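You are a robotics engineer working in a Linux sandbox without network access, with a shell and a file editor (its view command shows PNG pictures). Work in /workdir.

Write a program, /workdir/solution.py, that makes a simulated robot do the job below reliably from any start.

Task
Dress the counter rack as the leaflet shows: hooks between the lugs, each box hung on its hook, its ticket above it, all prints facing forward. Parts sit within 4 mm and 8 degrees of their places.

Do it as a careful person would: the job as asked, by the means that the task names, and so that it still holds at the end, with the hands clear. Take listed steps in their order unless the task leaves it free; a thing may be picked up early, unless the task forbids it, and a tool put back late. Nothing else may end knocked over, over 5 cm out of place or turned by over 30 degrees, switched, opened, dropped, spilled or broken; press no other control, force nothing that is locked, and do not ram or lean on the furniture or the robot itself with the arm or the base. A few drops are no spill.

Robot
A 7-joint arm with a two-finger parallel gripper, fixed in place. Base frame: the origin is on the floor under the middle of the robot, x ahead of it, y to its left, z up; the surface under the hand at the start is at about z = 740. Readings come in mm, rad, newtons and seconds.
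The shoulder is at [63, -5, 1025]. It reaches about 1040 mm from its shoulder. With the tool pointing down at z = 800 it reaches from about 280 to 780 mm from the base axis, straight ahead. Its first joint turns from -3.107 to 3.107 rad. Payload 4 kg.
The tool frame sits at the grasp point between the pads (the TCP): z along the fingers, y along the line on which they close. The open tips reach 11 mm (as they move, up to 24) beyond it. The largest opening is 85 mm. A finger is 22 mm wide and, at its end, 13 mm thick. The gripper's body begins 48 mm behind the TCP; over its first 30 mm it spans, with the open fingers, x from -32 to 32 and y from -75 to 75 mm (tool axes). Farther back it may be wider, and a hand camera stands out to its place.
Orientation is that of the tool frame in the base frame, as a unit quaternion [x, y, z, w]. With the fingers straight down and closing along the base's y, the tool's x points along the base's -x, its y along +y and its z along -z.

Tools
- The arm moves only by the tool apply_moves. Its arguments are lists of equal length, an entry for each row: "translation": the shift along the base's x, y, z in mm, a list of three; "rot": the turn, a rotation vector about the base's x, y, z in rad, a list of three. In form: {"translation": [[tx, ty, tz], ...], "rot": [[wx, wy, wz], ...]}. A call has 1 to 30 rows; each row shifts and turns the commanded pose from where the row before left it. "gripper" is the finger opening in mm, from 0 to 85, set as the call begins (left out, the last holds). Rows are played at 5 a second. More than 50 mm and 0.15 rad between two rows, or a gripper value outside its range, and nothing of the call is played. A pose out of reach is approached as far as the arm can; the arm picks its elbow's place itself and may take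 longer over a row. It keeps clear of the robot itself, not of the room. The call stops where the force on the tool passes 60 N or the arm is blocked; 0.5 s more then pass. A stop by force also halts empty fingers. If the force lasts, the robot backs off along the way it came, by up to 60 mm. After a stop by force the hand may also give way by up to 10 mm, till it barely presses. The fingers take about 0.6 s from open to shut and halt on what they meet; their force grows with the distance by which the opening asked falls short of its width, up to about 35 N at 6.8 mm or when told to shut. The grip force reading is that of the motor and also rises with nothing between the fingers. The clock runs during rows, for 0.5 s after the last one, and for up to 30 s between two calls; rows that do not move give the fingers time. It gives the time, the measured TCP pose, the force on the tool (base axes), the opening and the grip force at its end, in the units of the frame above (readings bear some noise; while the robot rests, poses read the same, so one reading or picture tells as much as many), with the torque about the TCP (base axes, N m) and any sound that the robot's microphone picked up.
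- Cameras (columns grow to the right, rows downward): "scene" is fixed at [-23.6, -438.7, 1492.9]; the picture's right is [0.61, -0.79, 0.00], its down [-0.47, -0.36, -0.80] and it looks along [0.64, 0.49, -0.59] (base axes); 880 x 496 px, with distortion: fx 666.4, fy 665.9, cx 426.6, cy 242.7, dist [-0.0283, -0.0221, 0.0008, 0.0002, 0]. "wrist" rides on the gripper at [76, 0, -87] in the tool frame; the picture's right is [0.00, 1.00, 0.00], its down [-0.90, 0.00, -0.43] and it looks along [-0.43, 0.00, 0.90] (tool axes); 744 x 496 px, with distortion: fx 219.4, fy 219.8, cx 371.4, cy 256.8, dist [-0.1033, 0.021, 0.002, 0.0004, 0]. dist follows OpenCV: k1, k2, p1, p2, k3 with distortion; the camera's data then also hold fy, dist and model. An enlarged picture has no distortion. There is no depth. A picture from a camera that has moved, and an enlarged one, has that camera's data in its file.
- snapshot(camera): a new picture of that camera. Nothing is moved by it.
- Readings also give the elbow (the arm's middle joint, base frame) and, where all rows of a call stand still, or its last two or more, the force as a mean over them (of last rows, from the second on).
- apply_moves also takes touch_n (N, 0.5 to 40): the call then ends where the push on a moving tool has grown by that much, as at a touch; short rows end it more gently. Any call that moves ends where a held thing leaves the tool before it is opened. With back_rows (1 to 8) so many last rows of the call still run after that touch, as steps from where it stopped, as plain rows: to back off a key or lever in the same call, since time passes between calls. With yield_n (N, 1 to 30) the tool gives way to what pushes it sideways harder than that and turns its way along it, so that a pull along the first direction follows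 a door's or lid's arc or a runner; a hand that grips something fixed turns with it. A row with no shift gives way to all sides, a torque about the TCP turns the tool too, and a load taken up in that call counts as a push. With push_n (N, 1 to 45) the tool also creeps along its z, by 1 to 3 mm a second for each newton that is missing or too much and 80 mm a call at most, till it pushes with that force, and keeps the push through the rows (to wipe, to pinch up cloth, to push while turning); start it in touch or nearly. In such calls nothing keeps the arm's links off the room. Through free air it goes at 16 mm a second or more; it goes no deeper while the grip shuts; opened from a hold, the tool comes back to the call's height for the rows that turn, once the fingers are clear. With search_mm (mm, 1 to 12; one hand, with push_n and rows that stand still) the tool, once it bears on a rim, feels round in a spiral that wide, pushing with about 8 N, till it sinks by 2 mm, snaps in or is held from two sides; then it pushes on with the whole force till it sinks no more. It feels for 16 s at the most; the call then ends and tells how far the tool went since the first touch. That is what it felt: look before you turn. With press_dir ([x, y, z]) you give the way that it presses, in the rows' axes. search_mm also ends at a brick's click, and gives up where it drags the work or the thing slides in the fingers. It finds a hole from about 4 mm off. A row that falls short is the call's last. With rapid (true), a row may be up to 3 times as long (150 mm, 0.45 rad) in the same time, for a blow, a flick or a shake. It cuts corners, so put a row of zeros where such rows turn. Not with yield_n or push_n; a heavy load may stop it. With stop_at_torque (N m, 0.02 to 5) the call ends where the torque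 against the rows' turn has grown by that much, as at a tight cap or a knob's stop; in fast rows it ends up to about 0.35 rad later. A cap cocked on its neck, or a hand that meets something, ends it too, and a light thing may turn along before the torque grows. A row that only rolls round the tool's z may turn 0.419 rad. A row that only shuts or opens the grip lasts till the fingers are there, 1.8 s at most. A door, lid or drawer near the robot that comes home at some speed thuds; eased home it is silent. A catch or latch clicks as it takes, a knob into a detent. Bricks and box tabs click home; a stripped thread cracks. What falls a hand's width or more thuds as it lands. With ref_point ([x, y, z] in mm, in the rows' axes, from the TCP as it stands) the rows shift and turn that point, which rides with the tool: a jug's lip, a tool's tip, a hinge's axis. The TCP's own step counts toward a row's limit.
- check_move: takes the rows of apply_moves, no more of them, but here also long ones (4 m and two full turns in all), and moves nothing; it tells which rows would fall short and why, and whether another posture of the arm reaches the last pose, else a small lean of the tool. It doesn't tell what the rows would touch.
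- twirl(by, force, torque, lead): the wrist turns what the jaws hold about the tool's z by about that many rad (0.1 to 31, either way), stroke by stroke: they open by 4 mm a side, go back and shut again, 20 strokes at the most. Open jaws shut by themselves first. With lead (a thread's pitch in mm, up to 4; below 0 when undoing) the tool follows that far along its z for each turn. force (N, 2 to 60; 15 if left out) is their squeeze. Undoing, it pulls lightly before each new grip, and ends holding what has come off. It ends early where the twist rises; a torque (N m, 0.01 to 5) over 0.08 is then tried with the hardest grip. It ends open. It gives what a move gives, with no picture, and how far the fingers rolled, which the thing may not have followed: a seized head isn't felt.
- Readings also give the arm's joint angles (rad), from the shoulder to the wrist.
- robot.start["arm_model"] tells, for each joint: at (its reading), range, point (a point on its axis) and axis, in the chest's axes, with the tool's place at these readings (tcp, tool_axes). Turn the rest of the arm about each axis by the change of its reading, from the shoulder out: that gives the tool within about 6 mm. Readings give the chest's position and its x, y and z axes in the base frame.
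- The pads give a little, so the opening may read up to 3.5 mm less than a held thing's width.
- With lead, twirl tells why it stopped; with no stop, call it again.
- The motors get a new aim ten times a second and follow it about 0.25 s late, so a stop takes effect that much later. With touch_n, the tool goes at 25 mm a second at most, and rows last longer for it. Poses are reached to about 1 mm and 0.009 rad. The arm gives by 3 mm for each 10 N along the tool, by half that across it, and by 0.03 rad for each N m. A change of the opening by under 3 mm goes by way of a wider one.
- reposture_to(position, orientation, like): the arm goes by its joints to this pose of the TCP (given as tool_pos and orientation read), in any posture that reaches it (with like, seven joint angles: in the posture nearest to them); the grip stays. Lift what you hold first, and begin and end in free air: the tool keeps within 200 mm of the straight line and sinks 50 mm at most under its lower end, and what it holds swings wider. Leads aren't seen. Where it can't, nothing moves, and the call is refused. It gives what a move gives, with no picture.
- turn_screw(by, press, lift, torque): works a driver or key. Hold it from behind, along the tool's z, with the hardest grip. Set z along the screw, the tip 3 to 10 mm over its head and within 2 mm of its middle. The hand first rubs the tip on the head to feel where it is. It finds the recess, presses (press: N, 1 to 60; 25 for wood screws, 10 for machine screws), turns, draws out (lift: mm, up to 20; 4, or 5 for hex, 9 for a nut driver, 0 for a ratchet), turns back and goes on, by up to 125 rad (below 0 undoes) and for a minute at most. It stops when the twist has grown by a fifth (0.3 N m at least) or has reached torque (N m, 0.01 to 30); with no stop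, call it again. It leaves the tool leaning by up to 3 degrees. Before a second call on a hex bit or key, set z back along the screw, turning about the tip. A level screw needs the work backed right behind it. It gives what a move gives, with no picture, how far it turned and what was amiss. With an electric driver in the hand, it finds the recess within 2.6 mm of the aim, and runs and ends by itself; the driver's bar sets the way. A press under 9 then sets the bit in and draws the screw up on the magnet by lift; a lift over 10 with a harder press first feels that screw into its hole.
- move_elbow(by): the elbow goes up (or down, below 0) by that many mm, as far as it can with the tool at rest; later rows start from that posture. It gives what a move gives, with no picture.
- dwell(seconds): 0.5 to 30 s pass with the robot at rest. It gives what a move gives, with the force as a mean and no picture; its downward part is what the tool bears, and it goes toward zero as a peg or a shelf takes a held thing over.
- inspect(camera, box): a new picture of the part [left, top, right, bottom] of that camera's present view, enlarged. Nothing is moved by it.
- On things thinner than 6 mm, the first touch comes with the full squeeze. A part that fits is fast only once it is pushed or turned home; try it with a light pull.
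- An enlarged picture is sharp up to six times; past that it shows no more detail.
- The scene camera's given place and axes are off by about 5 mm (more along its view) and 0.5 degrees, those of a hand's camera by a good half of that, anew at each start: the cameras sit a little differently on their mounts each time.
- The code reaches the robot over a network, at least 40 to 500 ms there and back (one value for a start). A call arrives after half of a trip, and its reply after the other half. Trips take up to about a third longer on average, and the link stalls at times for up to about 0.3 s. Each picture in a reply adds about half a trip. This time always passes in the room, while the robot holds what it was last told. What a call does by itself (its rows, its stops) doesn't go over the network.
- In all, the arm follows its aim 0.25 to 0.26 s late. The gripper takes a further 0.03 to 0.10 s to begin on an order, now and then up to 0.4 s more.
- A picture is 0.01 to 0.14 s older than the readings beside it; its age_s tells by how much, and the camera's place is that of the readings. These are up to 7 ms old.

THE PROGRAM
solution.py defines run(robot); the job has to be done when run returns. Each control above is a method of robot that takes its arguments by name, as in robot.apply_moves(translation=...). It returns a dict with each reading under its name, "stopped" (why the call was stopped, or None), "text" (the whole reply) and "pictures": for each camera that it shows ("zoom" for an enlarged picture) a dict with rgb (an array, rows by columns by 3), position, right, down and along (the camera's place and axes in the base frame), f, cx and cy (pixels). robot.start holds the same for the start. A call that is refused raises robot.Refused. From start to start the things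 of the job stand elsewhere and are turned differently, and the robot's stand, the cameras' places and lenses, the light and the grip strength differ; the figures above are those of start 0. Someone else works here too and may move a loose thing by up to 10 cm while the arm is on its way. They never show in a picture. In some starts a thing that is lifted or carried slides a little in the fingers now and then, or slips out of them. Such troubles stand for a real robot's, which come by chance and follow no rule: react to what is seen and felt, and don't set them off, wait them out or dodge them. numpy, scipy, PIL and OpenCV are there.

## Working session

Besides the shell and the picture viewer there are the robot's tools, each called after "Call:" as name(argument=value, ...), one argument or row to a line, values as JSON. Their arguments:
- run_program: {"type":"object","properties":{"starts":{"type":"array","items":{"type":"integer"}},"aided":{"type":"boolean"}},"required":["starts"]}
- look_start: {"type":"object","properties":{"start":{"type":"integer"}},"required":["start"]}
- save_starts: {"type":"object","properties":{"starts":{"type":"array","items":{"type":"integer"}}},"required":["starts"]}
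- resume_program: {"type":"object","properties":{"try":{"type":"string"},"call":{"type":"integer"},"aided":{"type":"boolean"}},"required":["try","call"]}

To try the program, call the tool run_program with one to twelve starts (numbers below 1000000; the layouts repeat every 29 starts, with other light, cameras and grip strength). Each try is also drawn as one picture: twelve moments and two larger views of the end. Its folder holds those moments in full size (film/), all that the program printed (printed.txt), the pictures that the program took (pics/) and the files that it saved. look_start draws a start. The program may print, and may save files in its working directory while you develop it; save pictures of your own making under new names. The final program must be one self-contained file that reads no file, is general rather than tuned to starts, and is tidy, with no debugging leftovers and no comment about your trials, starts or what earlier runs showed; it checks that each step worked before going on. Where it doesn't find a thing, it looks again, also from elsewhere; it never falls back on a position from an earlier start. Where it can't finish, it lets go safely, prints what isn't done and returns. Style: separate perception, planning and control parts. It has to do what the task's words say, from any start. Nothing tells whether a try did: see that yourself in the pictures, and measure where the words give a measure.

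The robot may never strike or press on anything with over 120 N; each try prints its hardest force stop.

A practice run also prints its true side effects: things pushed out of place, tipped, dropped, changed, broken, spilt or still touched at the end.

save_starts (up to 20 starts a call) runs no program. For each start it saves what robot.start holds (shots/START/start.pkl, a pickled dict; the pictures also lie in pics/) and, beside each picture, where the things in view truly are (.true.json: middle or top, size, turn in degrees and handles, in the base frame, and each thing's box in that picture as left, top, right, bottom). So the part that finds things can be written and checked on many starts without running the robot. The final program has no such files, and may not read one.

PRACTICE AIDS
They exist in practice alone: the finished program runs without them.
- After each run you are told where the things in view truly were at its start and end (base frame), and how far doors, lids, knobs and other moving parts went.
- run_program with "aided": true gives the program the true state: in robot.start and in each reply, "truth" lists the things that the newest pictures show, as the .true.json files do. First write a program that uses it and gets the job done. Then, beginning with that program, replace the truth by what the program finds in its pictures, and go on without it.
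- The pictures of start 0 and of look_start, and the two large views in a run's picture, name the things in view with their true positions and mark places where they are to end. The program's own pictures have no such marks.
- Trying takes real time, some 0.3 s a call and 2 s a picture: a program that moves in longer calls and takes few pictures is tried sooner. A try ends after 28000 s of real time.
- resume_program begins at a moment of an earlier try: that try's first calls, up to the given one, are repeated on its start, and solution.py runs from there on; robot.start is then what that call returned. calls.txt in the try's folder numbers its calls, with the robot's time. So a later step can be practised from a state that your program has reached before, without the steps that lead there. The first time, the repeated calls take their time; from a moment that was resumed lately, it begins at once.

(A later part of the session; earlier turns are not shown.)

```bash
cd /workdir; n=$(grep -n "DRAG by \[-56" runs/029_start6/log.txt | cut -d: -f1); sed -n "$n,+22p" runs/029_start6/log.txt | cut -c1-200; n=$(grep -n "^PART right hook \[-26" runs/029_start6/log.txt | cut -d: -f1); echo ...; sed -n "$((n-22)),+50p" runs/029_start6/log.txt | cut -c1-220
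```

```text
PART right hook [27. -3. 20.] yaw 14 down [ 1.  0. -0.] DRAG by [-56. -57.   0.] z [-0.6   0.59 -0.54] x [-0.71 -0.71  0.  ]
      grip t=454.5 at [  48.3 -176.3  176.1] miss [0. 0. 0.] 0.000 F [-1.3 -0.5 -0.2] gap 0.0 0 
      swing t=458.7 at [  61.5 -124.5  185.9] miss [-0.1 -0.6 -0.1] 0.005 F [ 0.5  0.4 -0.1] gap 0.0 [-0.11  0.52 -0.06  1.98 -1.25  0.74  1.  ] off 0.02 
      swing t=462.9 at [ 72.1 -86.3 189.6] miss [-0.1 -0.2 -0.1] 0.005 F [ 0.1  0.  -0.6] gap 0.0 [-0.1   0.64 -0.04  1.78 -1.19  0.92 -0.16] off 0.01 
      swing t=467.0 at [ 80.8 -61.6 186.2] miss [ 0.8 -0.  -0. ] 0.003 F [ 0.7 -0.1 -0.6] gap 0.0 [-0.09  0.77 -0.02  1.58 -1.13  1.1  -1.32] off 0.01 
      swing t=471.2 at [ 86.1 -51.4 175.8] miss [ 0.3 -0.1  0.3] 0.005 F [0.5 0.1 0. ] gap 0.0 [-0.08  0.89  0.01  1.4  -1.08  1.27 -2.47] off 0.01 
      move t=472.6 at [ 86.2 -51.2  99.2] miss [ 0.5 -0.  -1.3] 0.007 F [ 0. -1.  0.] gap 0.0  
      picture 31 f=893 real 862
    fit right hook pics [31] score 0.54 sup 0.93 moved [-0.5  0.6 -0.1] [ 1.4 -0.9 -1.1] TRUE err [-0.7  0.7 -0.4] tilt 89/90
      move t=478.4 at [ 43.9 -11.   63.2] miss [-0.9 -0.6  0.5] 0.009 F [-0.5  0.2 -0.5] gap 0.0 {'touch_n': 4.0} 
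      move t=480.8 at [43.  -9.2 54.7] miss [-0.2  1.3  6. ] 0.006 F [ 0.3 -0.3  0.3] gap 0.0 {'touch_n': 3.0} stopped in row 9: the force on the tool changed by as much as was asked; the commanded po
      move t=485.6 at [-11.8 -65.1  54.8] miss [ 1.7 -0.6  0.1] 0.007 F [2.9 0.2 5.3] gap 0.0 {'push_n': 5.0, 'press_dir': [-0.0, -0.0, -1.0]} 
      move t=487.7 at [  28.8 -109.3   97.8] miss [-2.3 -1.1 -2.8] 0.006 F [-0.5 -0.3  1.2] gap 0.0  
      move t=489.2 at [  28.  -108.5  188.6] miss [0.  1.  0.8] 0.005 F [-0.7 -0.2 -0.1] gap 0.0  
      swing t=493.2 at [   1.  -160.4  236.7] miss [-0.4  0.5  0.5] 0.002 F [-0.4  0.3  0.6] gap 0.0 [-0.05  0.45 -0.02  1.81 -0.85  1.1  -1.26] off 0.00 
      swing t=497.1 at [  -5.7 -217.1  279.2] miss [ 0.1  0.1 -0.3] 0.004 F [-0.2  0.2 -0.1] gap 0.0 [-0.04  0.17 -0.06  1.91 -0.6   1.01 -0.2 ] off 0.06 
      swing t=501.0 at [   0.7 -273.   324.5] miss [ 0.4 -0.1 -0.1] 0.004 F [ 0.8 -0.4  0.2] gap 0.0 [ 0.07 -0.11 -0.01  2.   -0.36  0.93  0.87] off 0.01 
      grip t=503.1 at [   0.7 -273.1  324.6] miss [0. 0. 0.] 0.000 F [-0.1  0.9  0. ] gap 85.2 85 
      swing t=504.9 at [ 134.5 -237.6  325.8] miss [ 0.3 -0.4 -0.4] 0.005 F [-0.4  0.   0.4] gap 85.2 [-0.13  0.18  0.01  1.7  -0.41  1.03  1.09] off 0.01 
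      swing t=506.7 at [ 280.6 -249.1  295.8] miss [ 0.6  0.  -0.2] 0.002 F [-0.9 -0.2  0. ] gap 85.2 [-0.34  0.46 -0.01  1.39 -0.45  1.12  1.28] off 0.01 
      picture 32 f=474 real 895
      swing t=510.0 at [ 149.9 -249.4  296.2] miss [-0.1  0.3  0.2] 0.005 F [0.3 0.6 0.3] gap 85.2 [-0.23  0.21 -0.05  1.76 -0.44  0.95  1.18] off 0.05 
      picture 33 f=474 real 898
...
SEEK right hook False [(0.31, '[-323. -130.   56.] yaw 100 down [ 0.    0.01 -1.  ]'), (0.29, '[-338. -135.   56.] yaw 103 down [ 0.01 -0.   -1.  ]'), (0.28, '[-331. -134.   56.] yaw 1 down [ 0. -0. -1.]'), (0.27, '[-336
SEEK right hook True []
SEEK right hook True [(0.71, '[-27. -53.  21.] yaw 149 down [ 1.   -0.06  0.06]'), (0.51, '[-27. -53.  22.] yaw -21 down [-1.    0.04  0.05]'), (0.46, '[-165.   91.   17.] yaw -170 down [-0.09  0.85  0.52]'), (0.44, '[-1
      swing t=587.7 at [  68.  -212.1  165. ] miss [-0.1 -0.3  0.1] 0.003 F [ 0.5 -0.2  0.6] gap 85.2 [ 0.12  0.47 -0.01  1.76 -0.22  0.91  0.63] off 0.02 
      swing t=592.1 at [ -35.8 -221.5  195. ] miss [-0.3  0.2  0.2] 0.005 F [ 0.  -0.6  0.2] gap 85.2 [ 0.65  0.29 -0.02  1.94  0.36  0.87 -0.6 ] off 0.01 
      swing t=596.4 at [-148.  -185.6  266.1] miss [0. 0. 0.] 0.004 F [ 0.1 -1.   0.1] gap 85.2 [ 1.18  0.12 -0.03  2.13  0.94  0.83 -1.82] off 0.03 
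      move t=598.0 at [-148.6 -185.2  175.9] miss [-0.2  0.7 -0.2] 0.003 F [ 0.7  0.1 -0.9] gap 85.2  
      picture 38 f=1120 real 1063
      move t=600.8 at [-148.  -184.9  222.1] miss [ 0.5 -0.1  0.7] 0.004 F [ 0.  -0.1 -0.5] gap 85.2  
      swing t=604.9 at [ -95.3 -254.   171.2] miss [ 0.2 -0.1  0. ] 0.005 F [-0.2  0.1 -0.2] gap 85.2 [ 0.81  0.23 -0.05  2.17  0.5   0.7  -0.9 ] off 0.04 
      swing t=609.2 at [ -83.6 -248.3  165.1] miss [ 0.   0.6 -0.2] 0.006 F [0.4 0.2 0.8] gap 85.2 [ 0.47  0.23 -0.04  2.13 -0.09  0.65  0.26] off 0.03 
      swing t=613.4 at [  -2.7 -192.1  205.7] miss [ 0.1  0.1 -0.2] 0.003 F [ 1.  -0.2  0. ] gap 85.2 [ 0.12  0.24 -0.03  2.09 -0.71  0.6   1.44] off 0.03 
      picture 39 f=1119 real 1082
    fit right hook pics [38, 39] score 0.66 sup 0.85 moved [ 0.9 -0.7  0.1] [ 0.1 -2.9 -2.4] TRUE err [ 0.1  0.6 -1.2] tilt 90/90
    fit right hook pics [38, 39] score 0.65 sup 0.86 moved [ 0. -0.  0.] [ 0.  -0.1 -0.1] TRUE err [ 0.1  0.6 -1.2] tilt 90/90
    fit right hook pics [38, 39] score 0.65 sup 0.85 moved [ 0.1 -0.6  0.5] [ 0.8 -2.5 -2. ] TRUE err [ 0.1  0.6 -1.2] tilt 90/90
    fit right hook pics [38, 39] score 0.65 sup 0.85 moved [-0. -0.  0.] [ 0.  -0.1 -0.1] TRUE err [ 0.1  0.6 -1.2] tilt 90/90
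    fit right hook pics [38, 39] score 0.40 sup 0.51 moved [ 0.4  0.  -0.2] [-0.4  0.3 -0.3] TRUE err [-7.6 20.9 30.3] tilt 87/90
    fit right hook pics [38, 39] score 0.40 sup 0.53 moved [-0.   0.5 -0.2] [-0.3 -0.1 -0. ] TRUE err [-7.7 21.  29.9] tilt 87/90
    fit right hook pics [38, 39] score 0.40 sup 0.53 moved [ 0.   0.4 -0. ] [-0.1 -0.1 -0.1] TRUE err [-7.6 21.2 29.6] tilt 87/90
    fit right hook pics [38, 39] score 0.41 sup 0.51 moved [-0.4  0.   0.2] [-0.5  1.7  0.1] TRUE err [-16.9  61.5  -0.8] tilt 91/90
    fit right hook pics [38, 39] score 0.40 sup 0.51 moved [-0.1  0.  -0. ] [ 0.1 -0.  -0.4] TRUE err [-17.   61.4  -1.1] tilt 91/90
PART right hook [-26. -53.  20.] yaw 125 down [ 1.   -0.02  0.01] y+135+ tip [0. 0. 0.] REST [ 265. -207.   14.] yaw -141 down [ 1.  -0.1  0. ]
      swing t=648.9 at [ -67.  -199.   169.2] miss [-0.1  0.   0.1] 0.002 F [ 0.4  0.5 -0.7] gap 85.2 [ 0.44  0.35 -0.01  1.93 -0.18  0.78  0.28] off 0.01 
      swing t=653.1 at [ -65.6 -173.2  170.2] miss [ 0.   0.1 -0.7] 0.003 F [ 0.   0.9 -0.1] gap 85.2 [ 0.76  0.46  0.    1.77  0.34  0.96 -0.88] off 0.01 
      swing t=657.3 at [-89.5 -71.3 237. ] miss [ 0.4 -0.2 -0.1] 0.004 F [ 1.5  0.6 -0.3] gap 85.2 [ 1.08  0.57  0.02  1.6   0.86  1.14 -2.04] off 0.02 
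      move t=659.4 at [-91.7 -65.7 153.5] miss [ 2.8  5.3 66.4] 0.182 F [-1.5 -0.9  1.1] gap 85.2  stopped in row 8: the force on the tool passed its limit at 78 N (the readings are from after the stop); the commanded po
TROUBLE a move was cut short: stopped in row 8: the force on the tool passed its limit at 78 N (the readings are from after the stop); the commanded pose is now the measured one
      move t=660.6 at [-95.3 -91.9 198.8] miss [0.3 0.5 0.3] 0.037 F [ 0.3 -0.5 -0.6] gap 85.2   stops so far: 1, the hardest at 78 N
      swing t=663.7 at [-202.4 -162.4  246.9] miss [-0.2  0.1  0. ] 0.005 F [-1.4 -0.2 -0.4] gap 85.2 [ 1.2   0.24 -0.01  1.94  0.67  0.87 -1.56] off 0.05  stops so far: 1, the hardest at 78 N
      swing t=666.8 at [-299.8 -248.9  296.3] miss [0.3 0.2 0.3] 0.005 F [-0.3 -0.1  0.3] gap 85.2 [ 1.24 -0.07 -0.1   2.06  0.32  0.79 -0.75] off 0.11  stops so far: 1, the hardest at 78 N
      picture 40 f=472 real 1282
      swing t=671.5 at [-150.2 -249.4  296.4] miss [-0.3  0.2  0.5] 0.003 F [0.  0.1 0. ] gap 85.2 [ 0.74 -0.17  0.01  2.15 -0.04  0.72  0.07] off 0.02  stops so far: 1, the hardest at 78 N
      picture 41 f=474 real 1289
      swing t=676.1 at [   0.6 -249.4  295.8] miss [ 0.3 -0.3 -0.2] 0.002 F [-0.2  0.8  0.9] gap 85.2 [ 0.17 -0.04  0.04  2.04 -0.36  0.81  0.85] off 0.04  stops so far: 1, the hardest at 78 N
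      picture 42 f=474 real 1296
      swing t=679.5 at [ 150.7 -249.6  296.4] miss [ 0.3 -0.5  0.4] 0.002 F [0.4 0.8 0.8] gap 85.2 [-0.19  0.21 -0.01  1.75 -0.45  0.96  1.19] off 0.01  stops so far: 1, the hardest at 78 N
      picture 43 f=474 real 1302
      swing t=682.9 at [ 280.7 -249.6  295.7] miss [ 0.4 -0.4 -0.2] 0.005 F [ 0.6  0.  -0.4] gap 85.2 [-0.35  0.47 -0.02  1.38 -0.44  1.13  1.27] off 0.02  stops so far: 1, the hardest at 78 N
      picture 44 f=474 real 1306
  RACK again 0.94 0.97 [-0.2 -0.  -0. ] [-0.  0.  0.] TRUE err fit [-0.3  0.5 -0.1] kept [-0.2  0.6 -0. ]
    fit red box pics [41, 42, 43, 44] score 0.90 sup 0.98 moved [-0.2  0.  -0. ] [ 0.   0.  -0.2] TRUE err [-0.5  0.1  0. ] tilt 0/0
    fit green box pics [40, 41, 42, 43] score 0.76 sup 0.96 moved [ 0.1  0.2 -0. ] [0.  0.  0.1] TRUE err [-1.2  0.3  0. ] tilt 0/0
    fit blue box pics [40, 41, 42, 43, 44] score 0.82 sup 0.98 moved [ 0.2 -0.2 -0. ] [-0.  -0.  -0.1] TRUE err [-1.   0.3  0. ] tilt 0/0
    fit hook holder pics [40, 41, 42] score 0.92 sup 0.97 moved [-0.2  0.5  0. ] [0.  0.  0.2] TRUE err [-1.   0.9  0. ] tilt 0/0
    fit ticket holder pics [42, 43, 44] score 0.93 sup 0.99 moved [-0.1 -0.1  0. ] [-0. -0.  0.] TRUE err [ 0.2 -0.3 -0.1] tilt 1/0
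    fit left hook pics [40, 41] score 0.68 sup 0.97 moved [-0.2 -0.1  0.1] [-0.1 -0.   0.1] TRUE err [-0.3  0.1 -0.5] tilt 2/1
    fit right hook pics [40, 41, 42, 43, 44] score 0.61 sup 0.98 moved [-0.5  0.1 -0.1] [ 0.3  0.4 -0.8] TRUE err [-0.1  0.6 -0.3] tilt 91/90
      swing t=708.0 at [ 278.6 -230.8  189.3] miss [-0.2  0.2 -0. ] 0.005 F [0.  0.3 0.2] gap 85.2 [-0.43  0.64 -0.03  1.56 -0.78  0.95  1.83] off 0.03  stops so far: 1, the hardest at 78 N
      picture 45 f=774 real 1351
    fit red ticket pics [42, 43, 44, 45] score 0.80 sup 0.96 moved [-0.1  0.  -0.1] [-0.1 -0.1  0. ] TRUE err [-0.  -0.7  0. ] tilt 3/3
```

```bash
cd /workdir; cat tmp/sheet.py | head -30; cat tmp/ov.py | head -40; cat src/k_arm.py
```

```text
import sys; sys.path.insert(0,'/workdir')
from dev import *
V=views_of(sys.argv[1]); cols,w=int(sys.argv[2]),int(sys.argv[3]); ims=[]
for n in eval(sys.argv[4]):
    if n in V:
        i=V[n]['pic']['rgb'][:,:,::-1].copy(); cv2.putText(i,str(n),(5,30),0,1,(0,255,255),2); ims.append(i)
mont(ims,cols,'/workdir/tmp/m.jpg',w); print(len(V),'ok')
import sys; sys.path.insert(0,'/workdir')
from dev import *
load(globals(),'e')
run=sys.argv[1]; V=views_of(run); S=Scene(); F=[]
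with open(f'runs/{run}/fits.pkl','rb') as f:
    while True:
        try: F.append(pickle.load(f))
        except EOFError: break
ims=[]
for n in eval(sys.argv[4]):
    v=mkview(V[n]); img=None
    for f in F:
        if n in f['pics']: img=draw(v,[t for t in S.things if t.name==f['name']][0].shape,f['place'],img)
    img=v.rgb[:,:,::-1].copy() if img is None else img
    cv2.putText(img,str(n),(5,30),0,1,(0,255,255),2); ims.append(img)
mont(ims,int(sys.argv[2]),'tmp/m.jpg',int(sys.argv[3]))


# ======================================================================================
# Planning: the arm's postures
# ======================================================================================

def tool_turn(heading, tilt):
    """The tool's rotation with the fingers leaning by tilt toward heading, the camera on that side."""
    c, s, ct, st = np.cos(heading), np.sin(heading), np.cos(tilt), np.sin(tilt)
    x, z = np.array([c * ct, s * ct, st]), np.array([c * st, s * st, -ct])
    return np.column_stack([x, np.cross(z, x), z])


class Kinematics:
    """The arm as a shoulder, an elbow and a wrist, with its lengths taken from the robot's own model.
    The third joint swivels the elbow; for a given swivel the other joints follow in closed form."""

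    SWIVELS = np.array([0.0, 0.35, -0.35, 0.7, -0.7, 1.1, -1.1])
    SENSES = np.array([UP, BACK, DOWN, BACK, DOWN, BACK, DOWN])
    MAST = np.array([-115.0, 162.0])        # seen from the shoulder

    def __init__(self, start):
        model = start["arm_model"]
        chest = pose(start["chest position"], np.array(start["chest axes"]).T)
        self.low, self.high = np.array(model["range"]).T
        points = apply(chest, np.vstack([model["point"], model["tcp"]]))
        self.shoulder = np.array([*points[0, :2], points[1, 2]])
        turns = self._turns(np.array(model["at"]))
        upper, fore = (points[3] - self.shoulder) @ turns[2], (points[5] - points[3]) @ turns[3]
        aside = (points[2] - self.shoulder) @ turns[1][:, 1]
        self.upper, self.fore = upper[2], fore[2]
        self.offsets = aside, (points[5] - points[2]) @ turns[3][:, 1]
        self.hand = (points[7] - points[5]) @ turns[6][:, 2]

    def _turns(self, joints):
        turns = [Rotation.from_rotvec(joints[..., i, None] * self.SENSES[i]).as_matrix() for i in range(7)]
        return list(itertools.accumulate(turns, np.matmul))

    def _wrist(self, swivel, bend):
        """The wrist's place, seen from the shoulder with the first two joints at zero."""
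        out, (a, b) = self.fore * np.sin(bend), self.offsets
        return np.stack([out * np.cos(swivel) + b * np.sin(swivel), a + b * np.cos(swivel) - out * np.sin(swivel),
                         self.upper + self.fore * np.cos(bend)], axis=-1)

    def tools(self, joints):
        """The tool's poses for rows of joint angles."""
        turns, out = self._turns(joints), np.tile(np.eye(4), (len(joints), 1, 1))
        wrist = self.shoulder + (turns[1] @ self._wrist(joints[:, 2], joints[:, 3])[..., None])[..., 0]
        out[:, :3, :3], out[:, :3, 3] = turns[6] * (-1, -1, 1), wrist + self.hand * turns[6][..., 2]
        return out

    def joints(self, tools, swivel):
        """Joint angles for these poses of the tool; the elbow is straight where one is out of reach."""
        wrist, (a, b) = tools[:, :3, 3] - self.hand * tools[:, :3, 2] - self.shoulder, self.offsets
        rest = (wrist ** 2).sum(axis=1) - self.upper ** 2 - self.fore ** 2 - a * a - b * b - 2 * a * b * np.cos(swivel)
        along, across = 2 * self.fore * self.upper, -2 * self.fore * a * np.sin(swivel)
        bend = np.arctan2(across, along) + np.arccos(np.clip(rest / np.hypot(along, across), -1, 1))
        x, y, z = self._wrist(swivel, bend).T
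        out = np.sqrt(np.maximum(wrist[:, 0] ** 2 + wrist[:, 1] ** 2 - y * y, 1.0))
        joints = np.zeros((len(tools), 7))
        joints[:, :4] = np.column_stack([bearing(wrist.T) - np.arctan2(y, out),
                                         np.arctan2(out, wrist[:, 2]) - np.arctan2(x, z), 0 * x + swivel, bend])
        m = np.swapaxes(self._turns(joints)[3], 1, 2) @ tools[:, :3, :3] * (-1, -1, 1)
        side = np.where(m[:, 0, 2] < 0, -1, 1)
        joints[:, 4] = -np.arctan2(side * m[:, 1, 2], side * m[:, 0, 2])
        joints[:, 5] = side * np.arccos(np.clip(m[:, 2, 2], -1, 1))
        joints[:, 6] = -np.arctan2(side * m[:, 2, 1], -side * m[:, 2, 0])
        return wrap(joints)

    def mast_room(self, joints):
        """How far the upper arm and the forearm stay from the robot's own camera mast, seen from above."""
        turn = self._turns(joints)[1]
        elbow = turn[:, :2] @ (0, self.offsets[0], self.upper)
        wrist = (turn @ self._wrist(joints[:, 2], joints[:, 3])[..., None])[:, :2, 0]
        points = np.concatenate([np.linspace(0 * elbow, elbow, 9), np.linspace(elbow, wrist, 9)])
        return np.linalg.norm(points - self.MAST, axis=-1).min(axis=0)

    def strain(self, joints):
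        """How awkward postures are: near a joint's end or the mast, stretched, with a straight wrist
        or the elbow aside."""
        room, mast_room = np.minimum(joints - self.low, self.high - joints), self.mast_room(joints)
        strain = (0.5 * joints[:, 2] ** 2 + 8 * (np.maximum(0, 0.4 - room) ** 2).sum(axis=1)
                  + 8 * np.maximum(0, 0.35 - np.abs(joints[:, 5])) ** 2 + 3 * np.maximum(0, 0.75 - joints[:, 3]) ** 2
                  + 0.002 * np.maximum(0, 140 - mast_room) ** 2)
        return np.where((room.min(axis=1) < 0.08) | (joints[:, 3] < 0.3) | (mast_room < 110), np.inf, strain)

    def posture(self, tools):
        """The strain of the easiest way to follow these poses, and its joint angles at each of them."""
        tools, count = np.array(tools), len(self.SWIVELS)
        joints = self.joints(np.tile(tools, (count, 1, 1)), np.repeat(self.SWIVELS, len(tools)))
        strain = self.strain(joints).reshape(count, -1).max(axis=1)
        joints = joints.reshape(count, -1, 7)
        strain[np.abs(np.diff(joints, axis=1)).max(axis=(1, 2), initial=0) > 1.2] = np.inf
        return strain.min(), joints[strain.argmin()]
```

```bash
cd /workdir; sed -n 1,238p src/b_shapes.py | grep -n "hand_blocks" ; sed -n '/^def tip_reach/,/^def pad_frame/p' src/b_shapes.py; sed -n '/^def clearance/,/^$/p' src/a_geom.py; sed -n '/^RACK/,/^$/p' src/b_shapes.py; ls runs/029_start6/film runs/029_start6/pics | head -30; grep -n "" runs/029_start6/calls.txt | sed -n '325,345p' | cut -c1-200
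```

```text
232:def hand_blocks(gap):
def tip_reach(gap):
    """How far the finger tips reach beyond the TCP at this opening."""
    return 24.0 - 13.0 * (max(gap - 7, 0) / 78.0) ** 2.2


def finger_blocks(gap, link):
    """In the tool frame: the two finger tips, the two fingers, and their links, which are of this size."""
    g, tip = gap / 2, tip_reach(gap)
    parts = [(11, 0, 13, tip - 14, tip), (11, 0, 19, tip - 39, tip - 14), link]
    return [Block((-x, s * max(g + y0, 0), z0), (x, s * (g + y1), z1)) for x, y0, y1, z0, z1 in parts for s in (-1, 1)]


def hand_outline(gap):
    """The parts of the hand that stand in its camera's view."""
    return finger_blocks(gap + 0.6, (19.5, 1, 33, -75, tip_reach(gap) - 43)) + [Block((-26, -40, -90), (26, 40, -60))]


@functools.lru_cache(maxsize=None)
def hand_blocks(gap):
    """The room that the hand takes: fingers and links, the body, the camera, and what lies behind."""
    wide = max(gap / 2 + 33, 64)
    return finger_blocks(gap, (19.5, -3, 33, -48, tip_reach(gap) - 39)) + [
        Block((-32, -wide, -90), (32, wide, -48)), Block((40, -23, -125), (100, 23, -76)),
        Block((-46, -46, -360), (46, 46, -90)), Block((40, -48, -185), (85, 48, -125)),
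        Block((-60, -16, -145), (-38, 16, -90))]
def clearance(blocks, poses, obstacles, far=60.0):
    """For each of the poses, how far the blocks, moved by it, stay from the obstacles (at most `far`).
    The distance is the widest gap along any separating axis: never too large, below zero in overlap."""
    out = np.full(len(poses), far)
    if not obstacles:
        return out
    frames = poses[:, None] @ np.array([b.frame for b in blocks])
    halves = np.array([b.half for b in blocks])
    backs, reaches = inverse(np.array([o.frame for o in obstacles])), np.array([o.half for o in obstacles])
    middles = apply(backs, frames[..., :3, 3].reshape(-1, 3)).reshape(len(obstacles), *frames.shape[:2], 3)
    rough = (np.abs(middles) - reaches[:, None, None]).max(axis=-1) - np.linalg.norm(halves, axis=1)
    o, p, b = np.nonzero(rough < far)
    turn, middle = backs[o, :3, :3] @ frames[p, b, :3, :3], middles[o, p, b]
    own, fixed = np.swapaxes(turn, 1, 2), np.broadcast_to(np.eye(3), turn.shape)
    crossed = np.cross(own[:, :, None], fixed[:, None]).reshape(-1, 9, 3)
    axes = np.concatenate([fixed, own, unit(crossed)], axis=1)
    gaps = (np.abs(axes @ middle[..., None]) - np.abs(axes) @ reaches[o, :, None]
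            - np.abs(axes @ turn) @ halves[b, :, None])[..., 0]
    np.minimum.at(out, p, np.where(np.abs(axes).sum(axis=2) > 0.5, gaps, -np.inf).max(axis=1, initial=-np.inf))
    return out
RACK, HOOK = rack_shape(), hook_shape()

runs/029_start6/film:
00_0s.png
01_64s.png
02_175s.png
03_274s.png
04_481s.png
05_744s.png
06_1184s.png
07_1557s.png
08_1909s.png
09_2363s.png
10_2765s.png
11_3354s.png

runs/029_start6/pics:
000_scene.json
000_scene.png
000_wrist.json
000_wrist.png
001_scene.json
001_scene.png
008_zoom.json
008_zoom.png
013_zoom.json
013_zoom.png
018_zoom.json
018_zoom.png
022_zoom.json
022_zoom.png
025_zoom.json
325:325 1098.4 s reposture_to
326:326 1103.2 s reposture_to
327:327 1104.7 s apply_moves
328:328 1106.5 s apply_moves
329:329 1107.7 s dwell
330:330 1107.8 s inspect
331:331 1109.9 s apply_moves
332:332 1112.7 s apply_moves
333:333 1113.9 s dwell
334:334 1114.0 s inspect
335:335 1116.8 s apply_moves
336:336 1118.2 s apply_moves
337:337 1120.1 s apply_moves
338:338 1121.2 s dwell
339:339 1121.4 s inspect
340:340 1124.2 s apply_moves
341:341 1126.2 s reposture_to
342:342 1128.3 s reposture_to
343:343 1129.4 s dwell
344:344 1129.6 s inspect
345:345 1132.5 s apply_moves
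```

```bash
cd /workdir; sed -n 1,238p src/b_shapes.py
```

```text
# ======================================================================================
# The things.  In each one's frame x points to the right, y to the back and z up.
# ======================================================================================

TABLE_Z = 740.0
ORDER = ("red", "green", "blue")            # the leaflet's order, from left to right
MOST_OFF, MOST_TURNED = {"hook": 4.0, "box": 3.2, "ticket": 3.2}, np.radians(8)
PAD_SINKS = 0.35
PAINTS = ORDER + ("yellow", "wood", "white", "dark", "corner")

# Rack: origin on the table, under the middle of the bar.
BASE_TOP, BAR_TOP, LUG_TOP, PITCH = 8.2, 185.5, 191.0, 90.0
LABEL = (-100.15, 100.15, -83.1, -52.8)
FREE_TABLE = (-440, 365, -290, 270)         # the part of the table around the rack: x from, to, y from, to
# Hook: origin in the middle of the head's underside, where it rests on a bar.
HEAD_WIDTH, HEAD_DEPTH, HEAD_TOP, PLATE, HOOK_HANGS = 26.0, 14.8, 17.0, 34.0, 56.0
PRONG_Z, PRONG_BEND, PRONG_TIP, PRONG_RADIUS = -27.0, -59.0, np.array([0.0, -68.0, -22.6]), 2.0
HOOK_DIP = 0.048                            # a box tips its hook forward by this much
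# Box: origin in the middle of its top face, under the tab.
BOX_SIZES = {"red": (54.0, 18.0, 88.0), "green": (50.0, 22.0, 80.0), "blue": (52.0, 22.0, 62.0)}
TAB_TOP, HOLE_MIDDLE, HANGS_BELOW, HANGS_AHEAD = 26.0, 11.5, 17.0, 36.5
TAB_LEVEL = BAR_TOP + PRONG_Z - HANGS_BELOW + TAB_TOP - 2       # the height of a hanging box's top edge
# Ticket: origin in the middle of the card's lower edge, above the tongue.
CARD_WIDTH, CARD_DEPTH, CARD_TOP, TONGUE_WIDTH, TONGUE, TICKET_STANDS = 54.0, 2.6, 36.0, 16.0, 14.0, 19.0

# A flat polygon on a thing.  It may have a paint (rectangles only) and its rim may show as edges.
Face = namedtuple("Face", "normal corners paint rimmed", defaults=(None, True))


def level(x0, x1, y0, y1, z, *look):
    return Face(UP, [(x0, y0, z), (x1, y0, z), (x1, y1, z), (x0, y1, z)], *look)


def upright(normal, x0, x1, y, z0, z1, *look):
    return Face(normal, [(x0, y, z0), (x1, y, z0), (x1, y, z1), (x0, y, z1)], *look)


def faces_of(block, paint=None, **others):
    """A block's six faces, in one paint but for the sides that are named."""
    faces, names = [], ("left", "right", "front", "back", "bottom", "top")
    for name, (axis, sign) in zip(names, itertools.product(range(3), (-1, 1))):
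        corners = block.corners()[Block.SIGNS[:, axis] == sign][[0, 1, 3, 2]]
        faces.append(Face(sign * block.frame[:3, axis], corners, others.get(name, paint)))
    return faces


class Shape:
    """What a thing looks like (points on its edges and on its paint) and what it fills (blocks)."""

    def __init__(self, faces, blocks, rods=(), spacing=1.5):
        self.blocks, self.middle = blocks, blocks[0].frame[:3, 3]
        lines, dabs = {}, []
        for face in faces:
            corners = np.array(face.corners, float)
            for a, b in zip(corners, np.roll(corners, -1, axis=0)) if face.rimmed else ():
                lines.setdefault((*sorted([tuple(a.round(2)), tuple(b.round(2))]), 0), []).append(face.normal)
            if face.paint:
                sides = corners[[1, 3]] - corners[0]
                lengths = np.linalg.norm(sides, axis=1)
                counts = np.clip(np.rint(lengths / (5 * spacing)), 1, 8).astype(int)
                for point in corners[0] + grid(*[(np.arange(n) + 0.5) / n for n in counts]) @ sides:
                    dabs.append([*point, *face.normal, PAINTS.index(face.paint), lengths.prod() / counts.prod()])
        lines.update({(tuple(a), tuple(b), side * radius): [np.zeros(3)] for a, b, radius in rods for side in (-1, 1)})
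        marks = []
        for (a, b, radius), normals in lines.items():
            way, length = unit(np.subtract(b, a)), np.linalg.norm(np.subtract(b, a))
            margin = min(1.0, length / 4)
            for along in np.linspace(margin, length - margin, int(np.clip(length / spacing, 2, 24))):
                marks.append([*(a + along * way), *way, *normals[0], *normals[-1], radius])
        self.marks, self.dabs = np.array(marks), np.array(dabs).reshape(-1, 8)

    def pinched(self, tool, width):
        """The shape as it shows between the pads of a tool at this pose: they sink in a little."""
        points = apply(inverse(tool), self.marks[:, :3])
        under = (np.abs(points[:, 0]) < 11) & (points[:, 2] < tip_reach(width))
        points[under, 1] = np.clip(points[under, 1], PAD_SINKS - width / 2, width / 2 - PAD_SINKS)
        shape = copy.copy(self)
        shape.marks = np.hstack([apply(tool, points), self.marks[:, 3:]])
        return shape

    def _unhidden(self, eye, points):
        return ~np.any([block.hides(eye, points) for block in self.blocks], axis=0)

    def edges_seen(self, eye, stride=1):
        """Points on the edges that show from the eye (in the shape's frame), and the edges' directions."""
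        points, ways, first, second, radius = np.split(self.marks[::stride], (3, 6, 9, 12), axis=1)
        toward = unit(eye - points)
        across = np.cross(ways, toward)
        facing = np.maximum((first * toward).sum(axis=1), (second * toward).sum(axis=1))
        seen = ((facing > 0.06) | (radius[:, 0] != 0)) & (np.linalg.norm(across, axis=1) > 0.25)
        points = points + radius * unit(across)
        seen &= self._unhidden(eye, points + np.abs(radius) * toward * 2)
        return points[seen], ways[seen]

    def paint_seen(self, eye):
        """Points on the paint that shows from the eye, their paints and the areas that they show."""
        points, normals, paints, areas = np.split(self.dabs, (3, 6, 7), axis=1)
        facing = (normals * unit(eye - points)).sum(axis=1)
        seen = (facing > 0.15) & self._unhidden(eye, points)
        return points[seen], paints[seen, 0].astype(int), (areas[:, 0] * facing)[seen]


def rack_shape():
    base = Block((-154.5, -89.7, 0), (154.5, 44.7, BASE_TOP))
    bar = Block((-135, -3, BAR_TOP - 20), (135, 3, BAR_TOP))
    posts = [Block((x - 7.7, -7.7, BASE_TOP), (x + 7.7, 7.7, LUG_TOP - 0.3)) for x in (-143, 143)]
    lugs = [Block((x + 15 * s, -3, BAR_TOP), (x + 20 * s, 3, LUG_TOP)) for x in (-PITCH, 0, PITCH) for s in (-1, 1)]
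    plate = [level(-154.5, 154.5, -89.7, 44.7, BASE_TOP), level(*LABEL, BASE_TOP, "yellow"),
             level(-100, 100, -48, -18, BASE_TOP, "dark", False)]
    plate += [level(106 * s, 150 * s, -85, -50, BASE_TOP, "dark", False) for s in (-1, 1)]
    frame = faces_of(bar)[2:] + [face for post in posts for face in faces_of(post)]
    frame += [level(x + 16 * s, x + 20 * s, -3, 3, LUG_TOP) for x in (-PITCH, 0, PITCH) for s in (-1, 1)]
    return Shape(plate + frame, [base, bar] + posts + lugs)


def hook_shape():
    w, d = HEAD_WIDTH / 2, HEAD_DEPTH / 2
    head = Block((-w, -d, 0), (w, d, HEAD_TOP))
    plates = [Block((-w, -d, -PLATE), (w, 4 - d, 0)), Block((-w, d - 4, -18), (w, d, 0))]
    faces = faces_of(head, "white", top=None, bottom=None) + [level(-9.55, 9.55, -2.2, 2.2, HEAD_TOP)]
    faces += [level(-w, w, 3 * s, d * s, HEAD_TOP, "white", False) for s in (-1, 1)]
    faces += [face for plate in plates for face in faces_of(plate, "white")[:5]]
    bend = (0, PRONG_BEND, PRONG_Z)
    prong = Block((-1.4, PRONG_TIP[1] - 2, PRONG_Z - 1.4), (1.4, -d, PRONG_Z + 1.4))
    rods = [((0, -d - 2, PRONG_Z), bend), (bend, PRONG_TIP), (PRONG_TIP + LEFT, PRONG_TIP + RIGHT)]
    return Shape(faces, [head] + plates + [prong], [(*ends, PRONG_RADIUS) for ends in rods])


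def box_shape(colour):
    width, depth, height = BOX_SIZES[colour]
    w, d, t = width / 2, depth / 2, 1.2
    body = Block((-w, -d, -height), (w, d, 0))
    rim = [(-18, 0), (18, 0), (18, 15), (14, TAB_TOP), (-14, TAB_TOP), (-18, 15)]
    hole = [(-7.5, 6), (7.5, 6), (7.5, 15), (0, 19.3), (-7.5, 15)]
    faces = faces_of(body, colour, front=None, back="white") + [level(-14, 14, -t, t, TAB_TOP)]
    faces.append(upright(FRONT, -w, w, -d, -0.4 * height, 0, colour, False))
    for normal in (FRONT, BACK):
        faces += [Face(normal, [(x, t * normal[1], z) for x, z in line]) for line in (rim, hole)]
        faces += [upright(normal, 9 * s, 17 * s, t * normal[1], 0, 20, "white", False) for s in (-1, 1)]
    tab = [Block((-18, -t, 0), (18, t, 6)), Block((-14, -t, 19.3), (14, t, TAB_TOP))]
    tab += [Block((7.5 * s, -t, 6), (17 * s, t, 19)) for s in (-1, 1)]
    return Shape(faces, [body] + tab, spacing=2.0)


def ticket_shape(colour):
    w, d = CARD_WIDTH / 2, CARD_DEPTH / 2
    card = Block((-w, -d, 0), (w, d, CARD_TOP))
    tongue = Block((-TONGUE_WIDTH / 2, -d, -TONGUE), (TONGUE_WIDTH / 2, d, 0))
    faces = faces_of(card, colour, front=None) + faces_of(tongue, colour)[:5]
    faces += [upright(FRONT, -w, w, -d, 22, CARD_TOP, colour), upright(FRONT, -21, 21, -d, 3, 19, "yellow", False)]
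    return Shape(faces, [card, tongue], spacing=1.5)


def holder_shape(*blocks):
    return Shape([face for block in blocks for face in faces_of(block, "wood")], list(blocks), spacing=4.0)


def resting(shape, down=DOWN, lift=0.0):
    """The shape's pose with this direction of it pointing down and its middle over the origin."""
    turn = Rotation.align_vectors([DOWN], [down])[0].as_matrix()
    middle = turn @ shape.middle
    return pose((-middle[0], -middle[1], lift - (corners_of(shape.blocks) @ turn[2]).min()), turn)


class Thing:
    """Something on the table.  Its paint gives it away; `laid_out` is its rest at the start, `fallen` are the
    rests in which it may lie, and `halfway` those in which it may be set down to be gripped anew."""

    def __init__(self, kind, shape, paint, name=None, lift=0.0, fallen=(), halfway=()):
        self.kind, self.shape, self.paint, self.name = kind, shape, paint, name or kind
        self.laid_out = [resting(shape, lift=lift)]
        self.fallen, self.halfway = ([resting(shape, down) for down in downs] for downs in (fallen, halfway))
        self.place = self.last_seen = self.seat = None
        self.done, self.tries = False, 0

    def blocks(self):
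        return [] if self.place is None else placed(self.shape.blocks, self.place)

    def middle(self):
        return apply(self.place, self.shape.middle)

    def lose(self):
        self.place, self.last_seen, self.done = None, self.last_seen if self.place is None else self.place, False


def a_hook(name):
    steady = (BACK, (1, -0.1, 0), (-1, -0.1, 0), (0, -0.1, -1))
    fallen = steady + (UP, (0, 0.82, -0.57), (0, -0.52, 0.85))
    return Thing("hook", HOOK, "corner", name, HOOK_HANGS - PLATE, fallen, steady)


def a_box(colour):
    steady = (BACK, FRONT, LEFT, RIGHT, DOWN)
    return Thing("box", box_shape(colour), colour, f"{colour} box", 0.0, steady, steady)


def a_ticket(colour):
    flat, leaning_back = (BACK, FRONT), ((0, 0.4, -1), (0, 0.4, 1))
    return Thing("ticket", ticket_shape(colour), colour, f"{colour} ticket", TICKET_STANDS - TONGUE,
                 flat, flat + leaning_back)


def holders():
    rail = holder_shape(Block((-80, -50.3, 0), (80, 24.7, 10)), Block((-80, -3, 10), (80, 3, HOOK_HANGS)))
    slab = holder_shape(Block((-35, -55, 0), (35, 55, 18)))
    return [Thing("holder", rail, "wood", "hook holder"), Thing("holder", slab, "wood", "ticket holder")]


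RACK, HOOK = rack_shape(), hook_shape()


def tip_reach(gap):
    """How far the finger tips reach beyond the TCP at this opening."""
    return 24.0 - 13.0 * (max(gap - 7, 0) / 78.0) ** 2.2


def finger_blocks(gap, link):
    """In the tool frame: the two finger tips, the two fingers, and their links, which are of this size."""
    g, tip = gap / 2, tip_reach(gap)
    parts = [(11, 0, 13, tip - 14, tip), (11, 0, 19, tip - 39, tip - 14), link]
    return [Block((-x, s * max(g + y0, 0), z0), (x, s * (g + y1), z1)) for x, y0, y1, z0, z1 in parts for s in (-1, 1)]


def hand_outline(gap):
    """The parts of the hand that stand in its camera's view."""
    return finger_blocks(gap + 0.6, (19.5, 1, 33, -75, tip_reach(gap) - 43)) + [Block((-26, -40, -90), (26, 40, -60))]


@functools.lru_cache(maxsize=None)
def hand_blocks(gap):
    """The room that the hand takes: fingers and links, the body, the camera, and what lies behind."""
    wide = max(gap / 2 + 33, 64)
    return finger_blocks(gap, (19.5, -3, 33, -48, tip_reach(gap) - 39)) + [
        Block((-32, -wide, -90), (32, wide, -48)), Block((40, -23, -125), (100, 23, -76)),
        Block((-46, -46, -360), (46, 46, -90)), Block((40, -48, -185), (85, 48, -125)),
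        Block((-60, -16, -145), (-38, 16, -90))]
```

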